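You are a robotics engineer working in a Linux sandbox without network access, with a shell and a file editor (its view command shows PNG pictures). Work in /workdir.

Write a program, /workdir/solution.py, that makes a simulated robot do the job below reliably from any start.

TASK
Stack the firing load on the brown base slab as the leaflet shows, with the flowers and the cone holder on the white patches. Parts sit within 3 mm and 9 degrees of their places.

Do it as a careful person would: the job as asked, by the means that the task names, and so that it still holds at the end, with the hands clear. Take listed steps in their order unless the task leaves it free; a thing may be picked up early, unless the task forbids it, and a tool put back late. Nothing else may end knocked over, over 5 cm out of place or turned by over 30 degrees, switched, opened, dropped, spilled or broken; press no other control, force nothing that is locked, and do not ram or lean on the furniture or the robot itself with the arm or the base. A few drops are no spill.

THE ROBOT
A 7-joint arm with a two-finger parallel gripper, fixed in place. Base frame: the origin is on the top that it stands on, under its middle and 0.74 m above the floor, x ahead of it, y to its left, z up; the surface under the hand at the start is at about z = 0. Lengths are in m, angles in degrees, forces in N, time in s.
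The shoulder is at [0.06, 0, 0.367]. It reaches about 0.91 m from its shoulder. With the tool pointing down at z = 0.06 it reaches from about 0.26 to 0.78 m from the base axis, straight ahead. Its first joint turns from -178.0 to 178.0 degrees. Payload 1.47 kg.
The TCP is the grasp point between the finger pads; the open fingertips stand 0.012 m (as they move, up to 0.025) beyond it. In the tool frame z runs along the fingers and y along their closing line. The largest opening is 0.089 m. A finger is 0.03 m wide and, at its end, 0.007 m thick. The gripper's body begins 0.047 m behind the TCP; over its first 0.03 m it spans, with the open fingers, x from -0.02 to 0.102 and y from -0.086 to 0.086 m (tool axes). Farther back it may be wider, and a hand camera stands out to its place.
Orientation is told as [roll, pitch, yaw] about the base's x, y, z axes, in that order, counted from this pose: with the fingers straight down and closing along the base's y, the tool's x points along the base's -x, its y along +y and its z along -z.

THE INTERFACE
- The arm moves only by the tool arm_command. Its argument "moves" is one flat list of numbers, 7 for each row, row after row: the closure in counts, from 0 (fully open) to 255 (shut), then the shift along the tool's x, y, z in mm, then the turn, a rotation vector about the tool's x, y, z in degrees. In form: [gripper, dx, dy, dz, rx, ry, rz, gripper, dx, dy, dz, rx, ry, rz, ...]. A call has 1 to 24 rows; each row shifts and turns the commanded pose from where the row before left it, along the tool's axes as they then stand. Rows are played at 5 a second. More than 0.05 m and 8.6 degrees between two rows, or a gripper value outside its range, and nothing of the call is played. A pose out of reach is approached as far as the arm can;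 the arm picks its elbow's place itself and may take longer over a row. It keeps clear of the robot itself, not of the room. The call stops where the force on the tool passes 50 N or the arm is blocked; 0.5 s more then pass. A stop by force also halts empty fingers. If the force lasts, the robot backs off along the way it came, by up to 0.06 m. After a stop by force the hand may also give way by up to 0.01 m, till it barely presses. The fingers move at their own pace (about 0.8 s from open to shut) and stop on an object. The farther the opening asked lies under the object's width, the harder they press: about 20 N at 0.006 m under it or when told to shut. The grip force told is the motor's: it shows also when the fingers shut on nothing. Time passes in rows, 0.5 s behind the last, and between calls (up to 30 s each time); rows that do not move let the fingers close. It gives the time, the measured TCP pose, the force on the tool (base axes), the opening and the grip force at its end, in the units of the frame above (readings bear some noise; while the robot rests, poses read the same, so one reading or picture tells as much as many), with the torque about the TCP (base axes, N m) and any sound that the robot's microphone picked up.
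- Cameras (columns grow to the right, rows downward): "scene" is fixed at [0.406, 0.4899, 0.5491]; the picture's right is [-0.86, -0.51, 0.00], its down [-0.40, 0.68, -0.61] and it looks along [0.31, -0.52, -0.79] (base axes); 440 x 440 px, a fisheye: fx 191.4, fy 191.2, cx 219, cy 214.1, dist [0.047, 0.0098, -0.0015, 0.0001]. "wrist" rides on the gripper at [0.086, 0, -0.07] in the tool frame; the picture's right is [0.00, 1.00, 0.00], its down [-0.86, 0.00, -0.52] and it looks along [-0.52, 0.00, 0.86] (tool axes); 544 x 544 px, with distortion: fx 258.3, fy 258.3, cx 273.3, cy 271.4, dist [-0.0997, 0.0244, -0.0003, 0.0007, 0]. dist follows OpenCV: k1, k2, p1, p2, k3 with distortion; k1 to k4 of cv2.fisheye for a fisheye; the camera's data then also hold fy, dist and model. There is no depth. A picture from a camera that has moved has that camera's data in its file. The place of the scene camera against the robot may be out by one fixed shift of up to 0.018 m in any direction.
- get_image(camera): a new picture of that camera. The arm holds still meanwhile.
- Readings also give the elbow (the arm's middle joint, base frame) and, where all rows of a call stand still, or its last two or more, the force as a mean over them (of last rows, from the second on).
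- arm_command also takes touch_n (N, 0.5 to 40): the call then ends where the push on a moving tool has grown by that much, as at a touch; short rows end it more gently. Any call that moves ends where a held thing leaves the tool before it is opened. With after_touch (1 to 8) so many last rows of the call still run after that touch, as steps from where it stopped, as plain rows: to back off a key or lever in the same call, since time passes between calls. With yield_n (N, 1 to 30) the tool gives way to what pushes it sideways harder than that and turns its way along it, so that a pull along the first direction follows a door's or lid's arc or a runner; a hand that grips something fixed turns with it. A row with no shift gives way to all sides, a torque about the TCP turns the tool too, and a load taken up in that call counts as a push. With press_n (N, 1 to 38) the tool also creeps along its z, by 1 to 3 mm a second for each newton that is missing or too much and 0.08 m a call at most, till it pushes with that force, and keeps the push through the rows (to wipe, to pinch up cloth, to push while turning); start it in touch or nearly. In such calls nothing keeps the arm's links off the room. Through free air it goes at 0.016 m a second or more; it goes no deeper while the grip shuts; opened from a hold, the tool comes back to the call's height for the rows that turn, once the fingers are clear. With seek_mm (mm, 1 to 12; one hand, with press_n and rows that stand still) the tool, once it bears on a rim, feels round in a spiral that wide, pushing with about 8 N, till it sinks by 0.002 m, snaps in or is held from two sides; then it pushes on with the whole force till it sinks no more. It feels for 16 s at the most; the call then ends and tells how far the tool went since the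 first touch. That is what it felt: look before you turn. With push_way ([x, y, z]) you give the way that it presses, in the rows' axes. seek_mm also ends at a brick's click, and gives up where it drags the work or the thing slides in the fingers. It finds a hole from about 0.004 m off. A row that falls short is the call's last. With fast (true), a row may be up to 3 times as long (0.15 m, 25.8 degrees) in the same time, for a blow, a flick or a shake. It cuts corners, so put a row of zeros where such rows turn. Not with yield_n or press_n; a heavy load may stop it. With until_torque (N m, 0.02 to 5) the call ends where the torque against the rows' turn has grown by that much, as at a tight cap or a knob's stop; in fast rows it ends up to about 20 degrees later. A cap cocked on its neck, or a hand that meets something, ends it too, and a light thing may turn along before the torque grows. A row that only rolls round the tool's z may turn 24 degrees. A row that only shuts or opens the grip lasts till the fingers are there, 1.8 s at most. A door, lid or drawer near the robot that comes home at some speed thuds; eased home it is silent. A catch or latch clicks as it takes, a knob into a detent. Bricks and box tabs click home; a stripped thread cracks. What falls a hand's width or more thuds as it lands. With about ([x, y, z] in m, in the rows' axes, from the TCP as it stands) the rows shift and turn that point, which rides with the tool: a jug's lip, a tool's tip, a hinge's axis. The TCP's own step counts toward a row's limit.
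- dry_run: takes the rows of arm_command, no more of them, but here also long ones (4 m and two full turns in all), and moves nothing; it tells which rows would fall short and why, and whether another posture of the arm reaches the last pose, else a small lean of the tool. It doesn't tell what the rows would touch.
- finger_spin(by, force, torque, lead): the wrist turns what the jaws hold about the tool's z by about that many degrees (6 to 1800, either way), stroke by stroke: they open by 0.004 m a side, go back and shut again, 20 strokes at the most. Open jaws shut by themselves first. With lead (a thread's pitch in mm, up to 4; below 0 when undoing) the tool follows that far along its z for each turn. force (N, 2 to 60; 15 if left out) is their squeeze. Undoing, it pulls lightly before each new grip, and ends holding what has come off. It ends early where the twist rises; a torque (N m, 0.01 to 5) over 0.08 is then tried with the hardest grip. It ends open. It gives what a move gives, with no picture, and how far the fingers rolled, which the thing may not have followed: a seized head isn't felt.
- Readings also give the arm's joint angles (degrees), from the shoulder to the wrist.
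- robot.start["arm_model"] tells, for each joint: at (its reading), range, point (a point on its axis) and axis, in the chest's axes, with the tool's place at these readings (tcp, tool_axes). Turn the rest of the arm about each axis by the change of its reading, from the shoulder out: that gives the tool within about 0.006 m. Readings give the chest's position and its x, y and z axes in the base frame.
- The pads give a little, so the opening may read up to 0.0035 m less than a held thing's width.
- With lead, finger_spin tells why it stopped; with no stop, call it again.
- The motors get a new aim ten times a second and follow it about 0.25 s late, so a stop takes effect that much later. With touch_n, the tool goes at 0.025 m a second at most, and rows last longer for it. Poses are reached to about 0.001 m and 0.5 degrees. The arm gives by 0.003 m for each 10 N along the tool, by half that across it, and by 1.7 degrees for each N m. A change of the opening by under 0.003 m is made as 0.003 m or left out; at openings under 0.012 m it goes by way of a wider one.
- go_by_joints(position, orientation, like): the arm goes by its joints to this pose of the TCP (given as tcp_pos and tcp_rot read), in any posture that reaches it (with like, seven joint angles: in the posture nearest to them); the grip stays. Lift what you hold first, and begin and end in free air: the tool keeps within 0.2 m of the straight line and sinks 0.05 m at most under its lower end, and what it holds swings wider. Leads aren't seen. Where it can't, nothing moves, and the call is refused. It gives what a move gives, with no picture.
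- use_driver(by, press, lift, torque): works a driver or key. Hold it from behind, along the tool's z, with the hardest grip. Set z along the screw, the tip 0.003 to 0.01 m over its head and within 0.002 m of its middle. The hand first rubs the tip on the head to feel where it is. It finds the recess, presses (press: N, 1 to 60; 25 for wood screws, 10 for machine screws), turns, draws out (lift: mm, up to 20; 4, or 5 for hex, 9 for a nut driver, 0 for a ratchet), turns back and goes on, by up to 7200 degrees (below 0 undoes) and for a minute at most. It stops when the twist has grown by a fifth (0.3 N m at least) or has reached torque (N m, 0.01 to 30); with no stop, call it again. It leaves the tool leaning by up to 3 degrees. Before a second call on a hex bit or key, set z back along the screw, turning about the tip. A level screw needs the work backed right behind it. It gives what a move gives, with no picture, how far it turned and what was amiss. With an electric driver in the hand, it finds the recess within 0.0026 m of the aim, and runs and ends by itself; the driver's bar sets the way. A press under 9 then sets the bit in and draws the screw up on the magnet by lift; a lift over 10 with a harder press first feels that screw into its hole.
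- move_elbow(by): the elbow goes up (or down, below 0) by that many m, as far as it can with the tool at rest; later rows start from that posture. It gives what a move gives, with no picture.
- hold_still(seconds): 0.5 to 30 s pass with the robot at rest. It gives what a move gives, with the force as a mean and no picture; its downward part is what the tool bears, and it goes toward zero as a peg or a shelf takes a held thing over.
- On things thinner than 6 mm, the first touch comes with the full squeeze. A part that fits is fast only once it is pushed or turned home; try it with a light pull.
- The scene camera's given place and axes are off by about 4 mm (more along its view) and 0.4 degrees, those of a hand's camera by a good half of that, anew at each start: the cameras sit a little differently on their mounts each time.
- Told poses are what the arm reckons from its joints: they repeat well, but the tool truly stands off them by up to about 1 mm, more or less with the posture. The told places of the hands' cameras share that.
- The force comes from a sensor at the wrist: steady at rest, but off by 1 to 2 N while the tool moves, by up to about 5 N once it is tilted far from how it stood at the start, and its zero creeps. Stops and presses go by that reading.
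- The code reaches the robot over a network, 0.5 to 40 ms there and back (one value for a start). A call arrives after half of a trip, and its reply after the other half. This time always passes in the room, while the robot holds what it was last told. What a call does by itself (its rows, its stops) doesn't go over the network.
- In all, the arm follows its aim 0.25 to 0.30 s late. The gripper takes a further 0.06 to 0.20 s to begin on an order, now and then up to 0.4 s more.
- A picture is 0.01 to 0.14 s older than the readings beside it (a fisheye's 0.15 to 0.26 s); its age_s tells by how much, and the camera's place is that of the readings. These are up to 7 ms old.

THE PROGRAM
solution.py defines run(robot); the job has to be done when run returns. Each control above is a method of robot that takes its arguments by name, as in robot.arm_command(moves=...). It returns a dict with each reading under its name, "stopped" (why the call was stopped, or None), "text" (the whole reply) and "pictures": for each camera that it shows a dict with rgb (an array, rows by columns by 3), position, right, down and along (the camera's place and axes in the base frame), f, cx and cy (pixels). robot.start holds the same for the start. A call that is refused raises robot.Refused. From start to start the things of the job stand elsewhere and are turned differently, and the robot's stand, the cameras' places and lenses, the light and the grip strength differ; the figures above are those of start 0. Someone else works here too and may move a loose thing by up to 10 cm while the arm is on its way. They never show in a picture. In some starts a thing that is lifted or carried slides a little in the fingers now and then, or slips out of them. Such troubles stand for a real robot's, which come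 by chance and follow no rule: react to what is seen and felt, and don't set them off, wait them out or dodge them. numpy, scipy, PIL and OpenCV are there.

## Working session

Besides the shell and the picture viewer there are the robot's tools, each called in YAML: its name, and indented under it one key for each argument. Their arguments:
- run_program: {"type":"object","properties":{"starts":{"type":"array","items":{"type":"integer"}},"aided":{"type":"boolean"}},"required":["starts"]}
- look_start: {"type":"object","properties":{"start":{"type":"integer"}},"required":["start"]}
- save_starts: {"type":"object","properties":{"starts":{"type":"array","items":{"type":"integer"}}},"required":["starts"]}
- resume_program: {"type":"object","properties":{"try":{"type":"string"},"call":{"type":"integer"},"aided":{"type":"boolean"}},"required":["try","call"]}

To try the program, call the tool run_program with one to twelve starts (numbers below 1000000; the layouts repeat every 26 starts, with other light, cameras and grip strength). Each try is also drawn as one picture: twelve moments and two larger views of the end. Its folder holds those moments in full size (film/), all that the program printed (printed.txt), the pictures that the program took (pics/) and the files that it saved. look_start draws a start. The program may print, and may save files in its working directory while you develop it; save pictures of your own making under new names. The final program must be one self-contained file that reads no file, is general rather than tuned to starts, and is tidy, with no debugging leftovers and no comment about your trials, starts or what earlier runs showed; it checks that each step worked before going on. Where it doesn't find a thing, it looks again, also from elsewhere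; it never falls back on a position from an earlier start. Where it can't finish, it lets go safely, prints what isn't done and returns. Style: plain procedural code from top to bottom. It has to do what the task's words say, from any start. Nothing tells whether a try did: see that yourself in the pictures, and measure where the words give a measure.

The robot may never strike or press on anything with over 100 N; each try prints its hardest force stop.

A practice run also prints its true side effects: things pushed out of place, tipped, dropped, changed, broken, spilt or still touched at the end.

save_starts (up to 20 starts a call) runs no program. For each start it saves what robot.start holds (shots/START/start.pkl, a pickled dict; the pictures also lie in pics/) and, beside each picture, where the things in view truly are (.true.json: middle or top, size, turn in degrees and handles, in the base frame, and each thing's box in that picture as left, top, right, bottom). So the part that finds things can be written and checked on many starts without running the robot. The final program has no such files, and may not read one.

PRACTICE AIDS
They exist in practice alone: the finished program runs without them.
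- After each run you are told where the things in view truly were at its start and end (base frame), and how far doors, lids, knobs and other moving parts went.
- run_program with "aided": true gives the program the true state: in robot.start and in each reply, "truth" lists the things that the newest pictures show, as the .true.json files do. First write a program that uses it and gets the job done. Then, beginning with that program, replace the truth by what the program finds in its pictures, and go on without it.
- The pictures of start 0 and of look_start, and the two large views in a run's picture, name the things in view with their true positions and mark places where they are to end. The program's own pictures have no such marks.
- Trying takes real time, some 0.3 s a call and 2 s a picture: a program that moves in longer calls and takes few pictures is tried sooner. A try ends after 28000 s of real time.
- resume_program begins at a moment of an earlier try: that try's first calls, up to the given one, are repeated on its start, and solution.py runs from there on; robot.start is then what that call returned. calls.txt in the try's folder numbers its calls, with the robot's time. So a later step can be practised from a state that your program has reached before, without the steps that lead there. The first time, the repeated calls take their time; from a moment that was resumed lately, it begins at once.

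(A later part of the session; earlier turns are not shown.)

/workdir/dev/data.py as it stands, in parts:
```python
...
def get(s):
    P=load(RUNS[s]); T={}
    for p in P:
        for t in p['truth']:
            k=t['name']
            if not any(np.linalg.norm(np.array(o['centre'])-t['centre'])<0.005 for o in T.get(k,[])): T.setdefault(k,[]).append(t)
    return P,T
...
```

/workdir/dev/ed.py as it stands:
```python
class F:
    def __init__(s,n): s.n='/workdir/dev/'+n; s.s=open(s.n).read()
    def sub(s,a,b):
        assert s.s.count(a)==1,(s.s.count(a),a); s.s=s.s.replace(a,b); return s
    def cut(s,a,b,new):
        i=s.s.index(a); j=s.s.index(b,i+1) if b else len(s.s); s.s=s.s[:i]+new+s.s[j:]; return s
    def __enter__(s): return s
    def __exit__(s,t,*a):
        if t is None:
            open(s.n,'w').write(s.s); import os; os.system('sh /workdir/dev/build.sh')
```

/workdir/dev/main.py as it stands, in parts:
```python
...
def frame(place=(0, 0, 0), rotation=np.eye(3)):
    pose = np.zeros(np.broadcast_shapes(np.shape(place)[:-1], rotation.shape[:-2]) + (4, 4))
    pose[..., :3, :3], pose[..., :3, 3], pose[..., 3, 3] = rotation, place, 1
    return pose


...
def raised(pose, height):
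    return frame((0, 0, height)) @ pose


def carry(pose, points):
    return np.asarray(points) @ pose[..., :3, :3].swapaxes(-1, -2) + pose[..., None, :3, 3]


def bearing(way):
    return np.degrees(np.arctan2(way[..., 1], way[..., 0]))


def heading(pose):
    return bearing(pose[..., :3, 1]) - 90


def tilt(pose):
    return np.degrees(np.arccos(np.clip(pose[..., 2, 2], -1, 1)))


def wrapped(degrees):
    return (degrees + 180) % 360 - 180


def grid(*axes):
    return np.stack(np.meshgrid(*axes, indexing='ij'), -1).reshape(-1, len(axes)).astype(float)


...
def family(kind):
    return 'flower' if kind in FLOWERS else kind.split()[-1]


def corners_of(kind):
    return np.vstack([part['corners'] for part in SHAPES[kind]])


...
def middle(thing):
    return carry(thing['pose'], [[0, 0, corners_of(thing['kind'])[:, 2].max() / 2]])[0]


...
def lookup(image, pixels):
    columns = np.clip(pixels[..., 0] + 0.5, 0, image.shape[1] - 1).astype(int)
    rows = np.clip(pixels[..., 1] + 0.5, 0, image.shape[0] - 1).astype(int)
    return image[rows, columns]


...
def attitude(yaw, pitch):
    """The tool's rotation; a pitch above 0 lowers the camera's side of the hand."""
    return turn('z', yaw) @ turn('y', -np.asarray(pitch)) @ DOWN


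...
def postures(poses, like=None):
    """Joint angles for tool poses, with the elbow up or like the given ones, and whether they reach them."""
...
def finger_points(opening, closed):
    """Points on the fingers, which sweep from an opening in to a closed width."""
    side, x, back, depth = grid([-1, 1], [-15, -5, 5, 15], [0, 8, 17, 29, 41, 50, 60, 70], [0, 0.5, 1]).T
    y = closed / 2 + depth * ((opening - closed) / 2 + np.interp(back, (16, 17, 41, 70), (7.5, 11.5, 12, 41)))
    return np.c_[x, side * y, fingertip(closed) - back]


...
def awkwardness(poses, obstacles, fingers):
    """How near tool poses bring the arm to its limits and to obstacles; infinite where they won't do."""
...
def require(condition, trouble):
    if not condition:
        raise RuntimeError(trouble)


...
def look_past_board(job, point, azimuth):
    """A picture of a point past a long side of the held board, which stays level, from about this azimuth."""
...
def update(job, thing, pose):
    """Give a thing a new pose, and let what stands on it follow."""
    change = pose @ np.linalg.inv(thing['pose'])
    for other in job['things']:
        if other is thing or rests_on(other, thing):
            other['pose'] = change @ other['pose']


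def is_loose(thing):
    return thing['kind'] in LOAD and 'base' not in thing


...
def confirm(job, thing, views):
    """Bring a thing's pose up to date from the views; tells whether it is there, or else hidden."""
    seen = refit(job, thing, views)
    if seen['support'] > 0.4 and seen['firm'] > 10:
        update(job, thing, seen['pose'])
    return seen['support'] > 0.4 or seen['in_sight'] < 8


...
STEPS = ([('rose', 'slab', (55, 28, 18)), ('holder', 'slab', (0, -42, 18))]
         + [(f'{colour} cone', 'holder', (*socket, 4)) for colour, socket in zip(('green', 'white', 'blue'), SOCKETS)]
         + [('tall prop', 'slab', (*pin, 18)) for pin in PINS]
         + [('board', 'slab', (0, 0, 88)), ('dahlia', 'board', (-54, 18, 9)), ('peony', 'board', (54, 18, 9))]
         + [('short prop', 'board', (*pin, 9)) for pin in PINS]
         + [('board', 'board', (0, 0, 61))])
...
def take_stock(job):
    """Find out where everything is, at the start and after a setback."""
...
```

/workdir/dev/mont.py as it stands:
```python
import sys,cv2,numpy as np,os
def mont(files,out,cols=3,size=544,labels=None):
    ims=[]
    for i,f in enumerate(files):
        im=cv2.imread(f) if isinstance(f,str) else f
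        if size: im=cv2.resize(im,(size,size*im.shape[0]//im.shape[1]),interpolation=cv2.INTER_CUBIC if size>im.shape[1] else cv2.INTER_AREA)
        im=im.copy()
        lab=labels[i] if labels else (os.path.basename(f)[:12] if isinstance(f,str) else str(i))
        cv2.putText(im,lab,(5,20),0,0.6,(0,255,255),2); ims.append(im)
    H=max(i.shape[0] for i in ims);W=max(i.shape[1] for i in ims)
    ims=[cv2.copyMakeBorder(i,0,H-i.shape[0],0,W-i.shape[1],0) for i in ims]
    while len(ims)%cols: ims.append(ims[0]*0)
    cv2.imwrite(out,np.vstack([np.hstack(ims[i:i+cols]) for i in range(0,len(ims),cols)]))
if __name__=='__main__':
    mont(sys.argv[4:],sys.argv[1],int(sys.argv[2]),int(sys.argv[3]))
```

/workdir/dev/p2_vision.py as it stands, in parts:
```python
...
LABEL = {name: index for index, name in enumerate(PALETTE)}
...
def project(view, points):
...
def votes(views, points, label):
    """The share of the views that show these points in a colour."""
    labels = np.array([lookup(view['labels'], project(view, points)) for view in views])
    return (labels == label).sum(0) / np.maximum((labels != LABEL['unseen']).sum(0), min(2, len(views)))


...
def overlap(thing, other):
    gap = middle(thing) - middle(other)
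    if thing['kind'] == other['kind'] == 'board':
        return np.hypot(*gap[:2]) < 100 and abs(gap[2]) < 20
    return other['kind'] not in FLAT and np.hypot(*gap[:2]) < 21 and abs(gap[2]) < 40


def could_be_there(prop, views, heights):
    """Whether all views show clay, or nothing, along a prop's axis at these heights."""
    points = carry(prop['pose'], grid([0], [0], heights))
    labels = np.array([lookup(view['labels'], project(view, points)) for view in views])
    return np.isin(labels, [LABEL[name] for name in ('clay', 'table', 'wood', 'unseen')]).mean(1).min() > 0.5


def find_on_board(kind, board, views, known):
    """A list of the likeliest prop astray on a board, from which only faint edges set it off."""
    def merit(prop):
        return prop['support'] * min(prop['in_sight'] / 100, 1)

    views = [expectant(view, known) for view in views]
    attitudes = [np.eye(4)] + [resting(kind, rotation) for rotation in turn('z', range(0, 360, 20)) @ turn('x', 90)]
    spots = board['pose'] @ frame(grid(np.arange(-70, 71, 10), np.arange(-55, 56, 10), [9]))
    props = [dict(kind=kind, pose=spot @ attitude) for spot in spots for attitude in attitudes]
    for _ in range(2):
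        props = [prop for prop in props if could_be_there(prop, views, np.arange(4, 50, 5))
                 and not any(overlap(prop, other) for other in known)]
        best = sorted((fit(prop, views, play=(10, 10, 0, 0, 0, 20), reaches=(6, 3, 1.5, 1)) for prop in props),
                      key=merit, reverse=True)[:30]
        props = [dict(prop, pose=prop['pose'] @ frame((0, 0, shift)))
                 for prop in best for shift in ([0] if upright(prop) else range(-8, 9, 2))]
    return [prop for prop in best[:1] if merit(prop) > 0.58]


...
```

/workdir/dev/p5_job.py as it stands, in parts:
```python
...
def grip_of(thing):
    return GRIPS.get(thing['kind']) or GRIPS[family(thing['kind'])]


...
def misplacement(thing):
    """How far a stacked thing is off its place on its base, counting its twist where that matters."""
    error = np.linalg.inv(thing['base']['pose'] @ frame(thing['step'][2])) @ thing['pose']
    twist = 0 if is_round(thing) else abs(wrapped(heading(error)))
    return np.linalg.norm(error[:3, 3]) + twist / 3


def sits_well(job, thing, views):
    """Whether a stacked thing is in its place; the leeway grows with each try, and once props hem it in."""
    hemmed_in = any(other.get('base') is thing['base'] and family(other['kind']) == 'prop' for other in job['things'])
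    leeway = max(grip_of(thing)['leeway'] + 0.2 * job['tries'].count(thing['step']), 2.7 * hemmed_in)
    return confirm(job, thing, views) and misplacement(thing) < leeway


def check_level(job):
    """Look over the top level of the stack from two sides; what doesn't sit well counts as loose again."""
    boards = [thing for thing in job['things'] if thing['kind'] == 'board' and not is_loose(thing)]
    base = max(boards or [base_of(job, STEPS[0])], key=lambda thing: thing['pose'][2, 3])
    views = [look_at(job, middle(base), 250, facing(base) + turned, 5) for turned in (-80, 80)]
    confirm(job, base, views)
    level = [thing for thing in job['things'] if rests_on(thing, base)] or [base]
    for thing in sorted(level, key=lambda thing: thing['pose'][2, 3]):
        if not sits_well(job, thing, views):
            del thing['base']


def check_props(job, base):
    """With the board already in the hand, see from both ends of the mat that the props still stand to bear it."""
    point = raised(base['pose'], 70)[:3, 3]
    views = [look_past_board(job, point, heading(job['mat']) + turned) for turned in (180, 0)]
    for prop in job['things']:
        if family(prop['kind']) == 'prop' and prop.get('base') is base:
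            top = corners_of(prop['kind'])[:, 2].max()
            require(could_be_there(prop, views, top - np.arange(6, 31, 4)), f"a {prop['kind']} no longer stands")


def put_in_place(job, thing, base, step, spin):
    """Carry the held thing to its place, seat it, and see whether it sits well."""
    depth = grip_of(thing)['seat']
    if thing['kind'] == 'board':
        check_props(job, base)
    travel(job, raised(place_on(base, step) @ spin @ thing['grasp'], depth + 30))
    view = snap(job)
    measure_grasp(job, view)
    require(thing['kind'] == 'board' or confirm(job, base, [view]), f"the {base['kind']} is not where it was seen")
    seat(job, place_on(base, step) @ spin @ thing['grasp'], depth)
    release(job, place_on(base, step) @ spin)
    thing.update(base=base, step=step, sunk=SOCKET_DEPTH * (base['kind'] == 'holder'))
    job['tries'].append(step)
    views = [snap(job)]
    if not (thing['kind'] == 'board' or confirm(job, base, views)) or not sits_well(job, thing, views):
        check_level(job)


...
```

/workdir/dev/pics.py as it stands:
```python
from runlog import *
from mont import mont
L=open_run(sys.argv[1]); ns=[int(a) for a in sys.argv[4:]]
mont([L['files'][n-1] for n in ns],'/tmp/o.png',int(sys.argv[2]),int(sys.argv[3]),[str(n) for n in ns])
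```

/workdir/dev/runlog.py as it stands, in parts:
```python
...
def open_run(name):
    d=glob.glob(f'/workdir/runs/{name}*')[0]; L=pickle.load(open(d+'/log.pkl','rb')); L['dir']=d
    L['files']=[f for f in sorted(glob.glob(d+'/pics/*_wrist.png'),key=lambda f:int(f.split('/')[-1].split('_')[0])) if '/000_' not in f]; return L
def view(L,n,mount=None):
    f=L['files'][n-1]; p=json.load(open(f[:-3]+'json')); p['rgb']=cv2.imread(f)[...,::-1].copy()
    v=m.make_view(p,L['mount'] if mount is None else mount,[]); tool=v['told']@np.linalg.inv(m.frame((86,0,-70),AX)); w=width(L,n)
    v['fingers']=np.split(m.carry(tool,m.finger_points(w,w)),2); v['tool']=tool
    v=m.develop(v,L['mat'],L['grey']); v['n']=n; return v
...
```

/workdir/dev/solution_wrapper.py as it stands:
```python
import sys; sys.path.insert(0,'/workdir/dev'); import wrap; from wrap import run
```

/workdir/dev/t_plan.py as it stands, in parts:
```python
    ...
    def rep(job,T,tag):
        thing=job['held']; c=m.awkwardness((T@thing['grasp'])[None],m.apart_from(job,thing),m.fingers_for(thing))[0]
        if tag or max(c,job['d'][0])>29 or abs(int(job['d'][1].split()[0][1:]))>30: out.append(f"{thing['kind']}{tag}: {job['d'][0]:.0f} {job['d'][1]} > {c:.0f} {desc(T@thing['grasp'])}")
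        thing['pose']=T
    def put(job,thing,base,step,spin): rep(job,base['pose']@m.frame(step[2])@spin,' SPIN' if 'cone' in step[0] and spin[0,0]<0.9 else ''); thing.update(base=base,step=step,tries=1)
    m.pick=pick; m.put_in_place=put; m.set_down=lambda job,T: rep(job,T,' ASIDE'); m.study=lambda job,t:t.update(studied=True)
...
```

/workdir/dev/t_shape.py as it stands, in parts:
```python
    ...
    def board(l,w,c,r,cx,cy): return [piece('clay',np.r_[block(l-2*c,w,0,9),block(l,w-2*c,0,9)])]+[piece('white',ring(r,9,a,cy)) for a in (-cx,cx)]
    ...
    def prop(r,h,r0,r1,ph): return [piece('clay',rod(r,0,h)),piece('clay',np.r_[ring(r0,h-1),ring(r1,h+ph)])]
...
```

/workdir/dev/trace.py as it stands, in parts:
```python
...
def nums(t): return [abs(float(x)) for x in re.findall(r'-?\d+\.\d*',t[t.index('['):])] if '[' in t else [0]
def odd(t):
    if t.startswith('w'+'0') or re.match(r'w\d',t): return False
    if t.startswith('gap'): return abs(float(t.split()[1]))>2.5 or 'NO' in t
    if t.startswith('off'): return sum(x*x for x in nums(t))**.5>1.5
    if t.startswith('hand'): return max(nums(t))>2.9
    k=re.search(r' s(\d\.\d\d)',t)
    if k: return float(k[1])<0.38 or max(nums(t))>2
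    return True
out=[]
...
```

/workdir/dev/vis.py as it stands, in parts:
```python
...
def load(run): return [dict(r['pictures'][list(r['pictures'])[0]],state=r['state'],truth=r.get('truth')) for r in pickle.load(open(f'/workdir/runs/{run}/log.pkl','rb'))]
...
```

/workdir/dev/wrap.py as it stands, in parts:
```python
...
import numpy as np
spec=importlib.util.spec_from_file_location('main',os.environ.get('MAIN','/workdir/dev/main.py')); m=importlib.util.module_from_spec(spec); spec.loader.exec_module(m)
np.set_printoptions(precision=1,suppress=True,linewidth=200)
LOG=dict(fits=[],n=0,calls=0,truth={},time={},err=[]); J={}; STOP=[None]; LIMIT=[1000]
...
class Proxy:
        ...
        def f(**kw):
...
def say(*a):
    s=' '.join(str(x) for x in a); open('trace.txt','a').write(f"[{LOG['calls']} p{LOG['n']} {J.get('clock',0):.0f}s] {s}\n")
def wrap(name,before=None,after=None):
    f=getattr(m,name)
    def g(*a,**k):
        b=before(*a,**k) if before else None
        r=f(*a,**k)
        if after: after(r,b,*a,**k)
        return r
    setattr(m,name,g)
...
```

```bash
cd /workdir/dev; python - <<'E'
from ed import F
with F('p2_vision.py') as f:
    f.cut('def could_be_there(','    labels = np.array([lookup(view[\'labels\'], project(view, points)) for view in views])\n    return np.isin','''def could_be_there(prop, views, length=32):
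    """Whether every view shows clay, or nothing, along this much of a prop's axis from its tip."""
    points = carry(prop['pose'], grid([0], [0], corners_of(prop['kind'])[:, 2].max() - np.arange(6, length, 4)))
''')
    f.sub('''        props = [prop for prop in props if could_be_there(prop, views, np.arange(4, 50, 5))
                 and not any(overlap(prop, other) for other in known)]''','''        props = [prop for prop in props
                 if could_be_there(prop, views, 68) and not any(overlap(prop, other) for other in known)]''')
with F('p5_job.py') as f:
    f.cut('def sits_well(','def check_level(','''def props_on(job, base):
    return [thing for thing in job['things'] if family(thing['kind']) == 'prop' and thing.get('base') is base]


def sits_well(job, thing, views):
    """Whether a stacked thing is in its place; the leeway grows with each try, and once props hem it in."""
    if family(thing['kind']) == 'prop' and not could_be_there(thing, views):
        return False
    leeway = grip_of(thing)['leeway'] + 0.2 * job['tries'].count(thing['step'])
    if props_on(job, thing['base']):
        leeway = max(leeway, 2.7)
    return confirm(job, thing, views) and misplacement(thing) < leeway


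''')
    f.cut("    for prop in job['things']:\n        if family(prop['kind']) == 'prop' and prop.get","def put_in_place(",'''    require(all(could_be_there(prop, views) for prop in props_on(job, base)), 'a prop no longer stands')


''')
E
cat >> wrap.py <<'E'
def peeked(r,b,prop,views,length=32):
    if length==32:
        P=m.carry(prop['pose'],m.grid([0],[0],m.corners_of(prop['kind'])[:,2].max()-np.arange(6,32,4))); lab=np.array([m.lookup(v['labels'],m.project(v,P)) for v in views])
        if not r or not (lab==m.LABEL['clay']).any(): say(' THERE?',r,lab.tolist())
wrap('could_be_there',after=peeked)
wrap('check_props',before=lambda job,base:say(' peek'))
E
sed -i "s/    if t.startswith('w'+'0') or/    if t=='peek' or/" trace.py
cat > t_peek.py <<'E'
import os,sys,time;sys.path.insert(0,'/workdir/dev')
exec(open('t_plan.py').read().replace("    def put(job,thing,base,step,spin): rep","""    def trav(job,T): job['aim']=T; q=m.postures(T[None])[0][0]; out.append(f"z{T[2,3]:.0f} az{m.wrapped(m.bearing(m.carry(T,[m.CAMERA])[0]-job['pt'])-m.heading(job['mat'])):.0f} q7 {q[6]:.0f}")
    m.travel=trav; m.snap=lambda job:None
    def put(job,thing,base,step,spin):
        if thing['kind']=='board':
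            job.update(aim=thing['pose']@thing['grasp'],width=24,pt=m.raised(base['pose'],70)[:3,3]); [m.look_past_board(job,job['pt'],m.heading(job['mat'])+t) for t in (180,0)]
        put2(job,thing,base,step,spin)
    def put2(job,thing,base,step,spin): rep""").replace("if tag or max(c,job['d'][0])>29 or abs(int(job['d'][1].split()[0][1:]))>30:","if thing['kind']=='board':"))
E
python t_peek.py 0 4 6 23 > /tmp/a.txt & python t_peek.py 1 9 17 2 > /tmp/b.txt; wait; cat /tmp/a.txt /tmp/b.txt
```

```text
0 19 46s z267 az-180 q7 -37 | z267 az-0 q7 -50 | board: 0 p0 q4 76 > 2 p0 q4 122 | z365 az-175 q7 -54 | z365 az-5 q7 -41 | board: 0 p12 q4 52 > 6 p12 q4 109
4 19 37s z279 az173 q7 -68 | z279 az-23 q7 8 | board: 0 p24 q4 49 > 2 p24 q4 127 | z355 az165 q7 -23 | z355 az-0 q7 -45 | board: 0 p0 q4 64 > 2 p0 q4 116
6 19 38s z247 az157 q7 -110 | z247 az-22 q7 136 | board: 0 p54 q4 45 > 6 p54 q4 55 | z365 az170 q7 -44 | z365 az-5 q7 -49 | board: 0 p12 q4 54 > 2 p12 q4 103
23 19 38s z266 az138 q7 -85 | z266 az-3 q7 -100 | board: 42 p42 q4 39 > 2 p42 q4 102 | z365 az140 q7 -16 | z365 az-5 q7 -58 | board: 0 p12 q4 54 > 6 p12 q4 92
1 19 48s z267 az-180 q7 20 | z267 az0 q7 -108 | board: 0 p0 q4 107 > 2 p0 q4 125 | z355 az-180 q7 20 | z355 az-0 q7 22 | board: 0 p0 q4 144 > 2 p0 q4 124
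9 19 53s z266 az157 q7 -95 | z266 az-29 q7 98 | board: 12 p42 q4 39 > 2 p42 q4 122 | z365 az155 q7 -31 | z365 az-5 q7 -49 | board: 0 p12 q4 56 > 2 p12 q4 115
17 19 39s z266 az153 q7 -96 | z266 az33 q7 138 | board: 13 p42 q4 39 > 2 p42 q4 122 | z365 az155 q7 -34 | z365 az-5 q7 -54 | board: 0 p12 q4 54 > 2 p12 q4 117
2 19 40s z272 az164 q7 -84 | z272 az-21 q7 8 | board: 7 p36 q4 41 > 2 p36 q4 130 | z365 az155 q7 -33 | z365 az-5 q7 -57 | board: 0 p12 q4 58 > 6 p12 q4 114
```

```bash
cd /workdir/dev; cat >> wrap.py <<'E'
import copy
def keep_state(job,step): LOG.setdefault('states',{})[LOG['calls']]=copy.deepcopy({k:v for k,v in job.items() if k!='robot'})
wrap('advance',before=keep_state)
def resume(robot,state,first=None):
    """Go on from a kept state instead of the first take_stock."""
    take=m.take_stock
    def once(job):
        m.take_stock=take; keep={k:job[k] for k in ('robot','tool','aim','width','joints','stopped')}; job.update(state); job.update(keep); J['job']=job
        if first: first(job)
    m.take_stock=once; run(robot)
E
cat > /workdir/solution.py <<'E'
import sys; sys.path.insert(0,'/workdir/dev'); import wrap,pickle,numpy as np
m=wrap.m
def run(robot):
    L=pickle.load(open('/workdir/runs/020_start23/log.pkl','rb'))
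    things=[dict(t) for t in L['things'] if t['kind'] in ('robot','mat','leaflet','slab')]; bases={'slab':things[-1]}
    for step in m.STEPS[:-1]:
        t=dict(kind=step[0],pose=bases[step[1]]['pose']@m.frame(step[2]),base=bases[step[1]],step=step,studied=True,sunk=11*(step[1]=='holder')); things.append(t); bases[step[0]]=t
    b=[t for tag,t,ns in L['fits'] if tag=='hand' and ns==[86]][0]; board=dict(kind='board',pose=b['pose'],width=24.8); things.append(board)
    def first(job):
        board['grasp']=np.linalg.inv(b['pose'])@job['tool']; job['held']=board
        m.put_in_place(job,board,bases['board'],m.STEPS[-1],np.eye(4))
    wrap.resume(robot,dict(things=things,mount=L['mount'],grey=L['grey'],mat=L['mat'],grip=255),first)
E
```

```text
(no output)
```

resume_program:
  try: "020_start23"
  call: 461
  aided: true

```text
start 23: the program ran to its end; ended at 1178 s after 310 calls; force stops 0; side effects: none; picture: runs/026_start23/film.png
truly, at the start (base frame, m): kiln base slab middle [0.703, -0.069, 0.026], turned -139.0 degrees; tall kiln prop middle [0.39, -0.039, 0.056], turned -134.0 degrees; tall kiln prop middle [0.35, 0.046, 0.056], turned 135.0 degrees; tall kiln prop middle [0.407, 0.184, 0.056], turned -30.0 degrees; kiln shelf board middle [0.861, -0.171, 0.029], turned 135.0 degrees; short kiln prop middle [0.564, -0.038, 0.047], turned -34.0 degrees; short kiln prop middle [0.377, 0.238, 0.047], turned 93.0 degrees; short kiln prop middle [0.365, 0.125, 0.047], turned -158.0 degrees; kiln shelf board middle [0.745, -0.288, 0.029], turned 135.0 degrees; unfired rose middle [0.46, 0.157, 0.03], turned 135.0 degrees; unfired dahlia middle [0.418, 0.285, 0.028], turned -37.0 degrees; unfired peony middle [0.552, -0.151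, 0.03], turned -102.0 degrees; cone holder middle [0.628, 0.099, 0.02], turned -41.0 degrees; green firing cone middle [0.479, 0.253, 0.041], turned 135.0 degrees; white firing cone middle [0.578, 0.154, 0.041], turned 135.0 degrees; blue firing cone middle [0.529, 0.204, 0.041], turned 135.0 degrees
truly, at the end (base frame, m): kiln base slab middle [0.703, -0.069, 0.026], turned -139.0 degrees; tall kiln prop middle [0.727, 0.013, 0.074], turned -53.0 degrees; tall kiln prop middle [0.618, -0.081, 0.074], turned -140.0 degrees; kiln shelf board middle [0.703, -0.069, 0.105], turned -139.0 degrees; short kiln prop middle [0.736, -0.107, 0.144], turned 62.0 degrees; short kiln prop middle [0.727, 0.013, 0.144], turned -137.0 degrees; short kiln prop middle [0.618, -0.081, 0.144], turned 154.0 degrees; kiln shelf board middle [0.704, -0.069, 0.166], turned -139.0 degrees; unfired rose middle [0.68, -0.126, 0.048], turned -153.0 degrees; unfired peony middle [0.674, -0.118, 0.127], turned 35.0 degrees; cone holder middle [0.676, -0.038, 0.038], turned -139.0 degrees; green firing cone middle [0.698, -0.019, 0.063], turned -139.0 degrees; white firing cone middle [0.676, -0.038, 0.063], turned -139.0 degrees; blue firing cone middle [0.654, -0.057, 0.063], turned -139.0 degrees; kiln ware board middle [0.626, -0.053, 0.012], turned 135.0 degrees; firing load leaflet middle [0.425, -0.254, 0.133], turned 135.0 degrees
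Setback: a prop no longer stands
Setback: there is no clear way for the arm
Setback: the short prop cannot be set down
Setback: the short prop cannot be set down
Setback: the short prop cannot be set down
Setback: the short prop cannot be set down
Setback: the short prop cannot be set down
Setback: the short prop cannot be set down
calls 310 pics 79 803s {'go_by_joints': 217, 'hold_still': 80, 'get_image': 60, 'arm_command': 209}
```

```bash
cd /workdir/dev; cut -c1-150 ../runs/026*/trace.txt | grep -v "s0\.[5-9].*\]$" | head -70
```

```text
[0 p0 0s]  peek
[6 p2 704s]  THERE? False [[1, 1, 1, 1, 1, 1, 1], [3, 3, 3, 3, 3, 3, 3]]
[6 p2 704s]   REQ ('hold_still', '', [0.4614, 0.0463, 0.3652], [0.2, 0.1, -3.8], 0.0248)
[6 p2 704s] ## Setback: a prop no longer stands
[6 p2 704s]  SET DOWN [ 746.1 -287.1   24. ] tilt 0
[10 p3 710s]  hand s1.00 [-2.1 -0.2 -5.1] ry8.0
[12 p3 713s] OUT OF REACH w a turn about the tool's z of: [150.0, -200.0]
chest position: [0.0001, -0.0001, 0.3669]
chest axes: [[1.0, 0.0, -0.0001], [0.0, 1.0, 0.0], [0.0001, 0.0, 1.0]]
[13 p3 715s]   REQ ('hold_still', '', [0.7448, -0.2834, 0.0608], [0.1, -0.1, -4.0], 0.024)
[16 p3 720s] OUT OF REACH ts allow a turn about the tool's z of: [150.0, -200.0]
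chest position: [0.0001, -0.0001, 0.3669]
chest axes: [[1.0, 0.0, 0.0], [0.0, 1.0, 0.0], [0.0, 0.0, 1.0]]
[17 p3 722s] CHECK
[17 p3 722s] ## Setback: there is no clear way for the arm
[18 p3 724s] OUT OF REACH ts allow a turn about the tool's z of: [150.0, -200.0]
chest position: [0.0001, -0.0001, 0.3669]
chest axes: [[1.0, 0.0, 0.0], [0.0, 1.0, 0.0], [0.0, 0.0, 1.0]]
[19 p3 726s] CHECK
[25 p5 735s]   peony s1.00/39 [-0.7 -0.3]
[25 p5 735s]  THERE? False [[1, 1, 1, 1, 1, 1, 1], [1, 1, 1, 1, 1, 1, 1]]
[43 p11 754s] survey short prop 0.31 19
[43 p11 754s]   REQ ('hold_still', '', [0.3202, 0.0776, 0.2999], [0.0, 0.1, -0.5], 0.0376)
[43 p11 754s] ## Setback: the short prop cannot be set down
[44 p11 758s] CHECK
[50 p13 768s]   peony s1.00/39 [ 0.1 -0.1]
[68 p19 787s] survey short prop 0.33 19
[68 p19 787s]   REQ ('hold_still', '', [0.3194, 0.0779, 0.2998], [0.1, 0.1, -0.6], 0.0376)
[68 p19 787s] ## Setback: the short prop cannot be set down
[69 p19 790s] CHECK
[75 p21 800s]   peony s1.00 [-0.1 -0. ]
[93 p27 822s] survey short prop 0.31 19
[93 p27 822s]   REQ ('hold_still', '', [0.32, 0.0783, 0.3], [0.1, 0.1, -0.6], 0.0376)
[93 p27 822s] ## Setback: the short prop cannot be set down
[94 p27 825s] CHECK
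[118 p35 854s] survey short prop 0.30 19
[118 p35 854s]   REQ ('hold_still', '', [0.3194, 0.0775, 0.3001], [0.0, 0.2, -0.5], 0.0376)
[118 p35 854s] ## Setback: the short prop cannot be set down
[119 p35 858s] CHECK
[125 p37 867s]   peony s1.00/39 [-0.1  0.1]
[143 p43 887s] survey short prop 0.31 19
[143 p43 887s]   REQ ('hold_still', '', [0.3194, 0.0783, 0.2998], [0.2, 0.1, -0.5], 0.0376)
[143 p43 887s] ## Setback: the short prop cannot be set down
[144 p43 890s] CHECK
[150 p45 900s]   peony s1.00/39 [0.1 0.2]
[168 p51 919s] survey short prop 0.32 19
[168 p51 919s]   REQ ('hold_still', '', [0.3199, 0.0774, 0.2998], [0.4, 0.5, -0.7], 0.0376)
[168 p51 919s] ## Setback: the short prop cannot be set down
[169 p51 923s] CHECK
[175 p53 932s]   peony s1.00/39 [-0.1 -0. ]
[193 p59 952s] survey short prop L 0.76 19
[202 p62 994s] study short prop s0.75 tilt 90
[202 p62 994s] PICK short [652 -51 122] y-149 p0 lying
[210 p63 1034s]  w24.4
[210 p63 1034s]  SET DOWN [568.1 -33.4  24.7] tilt 90
[215 p64 1040s]  hand s0.56 [ 0.  -0.   1.8] 
[217 p64 1045s]  gap 1.6 [0.5 0.4] 
[234 p67 1066s] study short prop s0.84 tilt 90
[234 p67 1066s] PICK short [540 -14  25] y-224 p-54 lying
[244 p68 1083s]  w24.4
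[244 p68 1083s]  SET DOWN [543.   -9.4  12. ] tilt 0
[246 p68 1084s] REFUSED go_by_joints it found no way there; nothing moved [  9.1  39.4  -0.   86.9 -18.5  85.8 -25.6]
[251 p69 1092s]  hand s0.66 [ 0.  0. -0.] 
[253 p69 1097s]  gap 0.6 [0.2 0.5] 
[255 p69 1099s] PICK short [543  -9  47] y-45 p0 
[265 p70 1115s]  w24.8
[270 p71 1120s]  hand s0.70 [0.  0.  1.5] 
[272 p71 1124s]  gap 1.8 [0.6 0.2] 
[276 p72 1128s]  off [-0.2  1.3]
[276 p72 1128s] CHECK
```

```bash
cd /workdir/dev; python - <<'E'
from runlog import *
L=open_run('026_start23')
for c,s in list(L['states'].items())[:2]:
    print(c,[(t['kind'],m.middle(t).round(),round(m.heading(t['pose'])),round(m.tilt(t['pose'])),round(t['support'],2)) for t in s['things'] if m.is_loose(t)])
for c,s,e,p in L['err']:
    if 6<=c<=20: print(c,s,e.round(1),p.round(0))
for n in (1,2,3,4): print(n,[(t['centre'],t['yaw'],t['tilt']) for t in L['truth'][n] if 'shelf' in t['name']])
E
python pics.py 026_start23 3 480 1 2 3
```

```text
43 [('board', array([ 744., -287.,   28.]), -225, 0, np.float64(0.93)), ('short prop', array([ 431., -139.,   35.]), -221, 0, np.float64(0.31))]
68 [('board', array([ 744., -287.,   28.]), -225, 0, np.float64(0.91)), ('short prop', array([ 431., -139.,   35.]), -222, 0, np.float64(0.33))]
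7 False [-0.1  0.6 -0.2] [ 746. -282.  160.]
8 False [0.2 0.2 0.4] [ 746. -282.   84.]
9 False [0.  0.2 0.3] [ 746. -282.   84.]
11 False [-0.9  0.7  0.1] [ 746. -284.   84.]
12 False [-2.2  0.8 34.6] [ 745. -283.   61.]
13 False [-2.2  0.8 34.6] [ 745. -283.   61.]
14 True [-1.3  0.5 54.4] [ 744. -283.   54.]
15 False [ 1.8 -0.4  0. ] [ 745. -283.   54.]
16 False [ -0.9   0.  -56.5] [ 743. -283.  224.]
17 False [ -0.9   0.  -56.5] [ 743. -283.  224.]
18 False [ -2.    0.6 -35.8] [ 741. -282.  244.]
19 False [ -2.2   0.5 -36.4] [ 741. -282.  244.]
20 False [-0.1 -0.6 -0.3] [702. -57. 278.]
1 [([0.703, -0.069, 0.105], -139.0, 0), ([0.645, -0.335, 0.345], 161.0, 0)]
2 [([0.703, -0.069, 0.105], -139.0, 0), ([0.465, 0.049, 0.345], -110.0, 0)]
3 [([0.703, -0.069, 0.105], -139.0, 0), ([0.748, -0.287, 0.059], 135.0, 8)]
4 [([0.703, -0.069, 0.105], -139.0, 0), ([0.743, -0.286, 0.029], 135.0, 0)]
```

View /tmp/o.png

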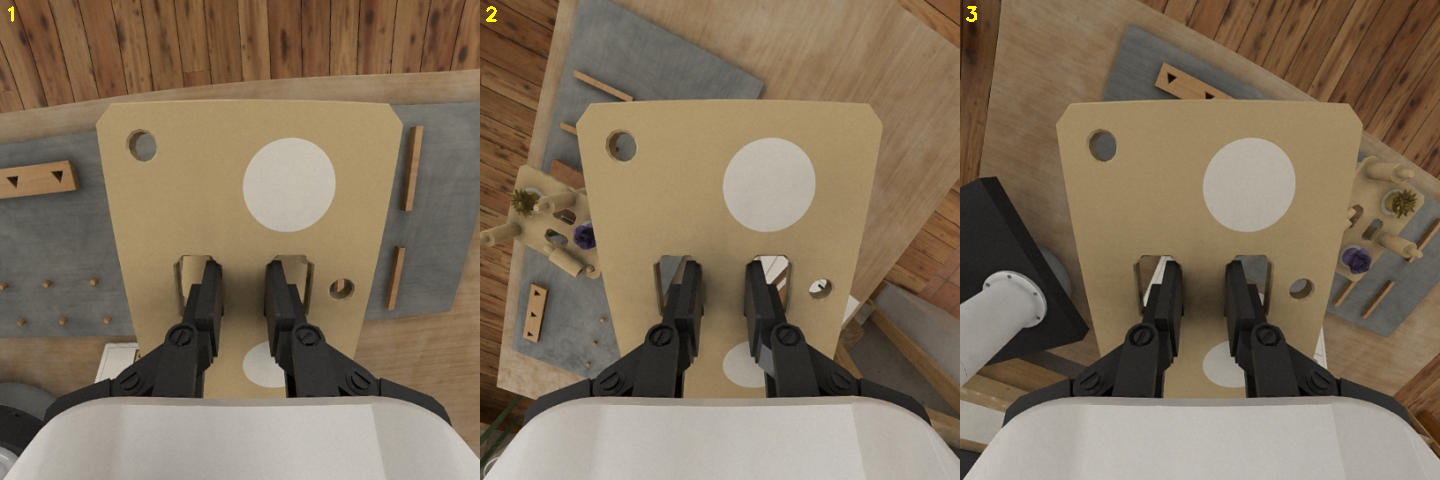

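```bash
cd /workdir/dev; python - <<'E'
from runlog import *
for p,pitch in (((745,-283,61),-4),((745,-283,50),-4),((743,-283,224),-4),((741,-282,244),-4),((745,-284,48),-12),((745,-284,280),-12)):
    T=m.frame(p,m.attitude(-225,pitch)); print(p,pitch,*m.postures(T[None]),m.awkwardness(T[None],[],m.finger_points(24,24)))
E
grep -h -B1 -A3 "out of reach" ../runs/026*/printed.txt | head; sed -n '/^def seat/,/^def let_go/p' main.py
```

```text
(745, -283, 61) -4 [[-21.9   87.    -0.52  25.    -1.12  69.04  23.45]] [False] [inf]
(745, -283, 50) -4 [[-21.89  88.53  -0.62  25.    -1.02  68.58  23.45]] [False] [inf]
(743, -283, 224) -4 [[-21.9   73.88  -0.68  25.    -0.91  84.48  22.99]] [False] [inf]
(741, -282, 244) -4 [[-21.87  72.63  -0.75  25.    -0.84  86.73  22.94]] [False] [inf]
(745, -284, 48) -12 [[-21.37  71.86  -0.13  53.09  -6.68  44.22  27.95]] [ True] [0.]
(745, -284, 280) -12 [[-21.1   54.41  -0.01  46.3   -5.19  68.37  25.34]] [ True] [0.]
def seat(job, goal, depth):
    """Put the held thing down, depth into its seat; where it lands on the rim, try a little to each side."""
    force = 8 if job['held']['kind'] == 'board' else 4
    sides = np.r_[[(0, 0, 0)], ring(1.5, 0, corners=4)[[2, 0, 1, 3]], ring(3, 0, corners=8)]
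    for side in sides @ turn('z', heading(goal) + 90).T:
        aim = frame(side) @ goal
        reach_for(job, raised(aim, job['aim'][2, 3] - goal[2, 3]))
        gap = lower(job, aim, force)
        if 2.5 < gap < depth - 1:
            gap = lower(job, aim, force + 4)
        if gap < 0.6 * depth or not depth:
            return
        reach_for(job, raised(job['aim'], depth + 2), step=10)
    raise RuntimeError(f"the {job['held']['kind']} did not go into its seat")


def release(job, pose):
    """Leave the held thing in this pose and draw the hand up."""
    thing, job['held'] = job['held'], None
    update(job, thing, pose)
    set_opening(job, grip_of(thing)['opening'])
    reach_for(job, raised(job['aim'], 50), step=15)


def set_down(job, target):
    """Put the held thing on the mat."""
    thing = job['held']
    travel(job, raised(target @ thing['grasp'], 35))
    measure_grasp(job, snap(job))
    seat(job, target @ thing['grasp'], 0)
    release(job, target)
    thing['studied'] = False


def let_go(job):
```

```bash
cd /workdir; cp dev/solution_wrapper.py solution.py; wc dev/p*.py dev/main.py; ls dev; ls
```

```text
   206    949   7671 dev/p1_geometry.py
   421   2713  21487 dev/p2_vision.py
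   206   1266  10136 dev/p3_arm.py
   147    901   7123 dev/p4_look.py
   397   2386  19452 dev/p5_job.py
     4     23    206 dev/pics.py
  1377   8215  65869 dev/main.py
  2758  16453 131944 total
__pycache__
build.sh
cal.pkl
data.py
ed.py
kin.py
lib.py
main.py
mont.py
p1_geometry.py
p2_vision.py
p3_arm.py
p4_look.py
p5_job.py
pics.py
runlog.py
score.py
short.sh
solution_wrapper.py
t_abs.py
t_ba.py
t_cal.py
t_cmp.py
t_conf.py
t_err.py
t_err2.py
t_hand.py
t_hand2.py
t_hand3.py
t_leaf.py
t_lying.py
t_peek.py
t_plan.py
t_replay.py
t_shape.py
t_sight.py
t_why.py
tr.sh
trace.py
vis.py
wrap.py
dev
pics
runs
shots
solution.py
start0
```

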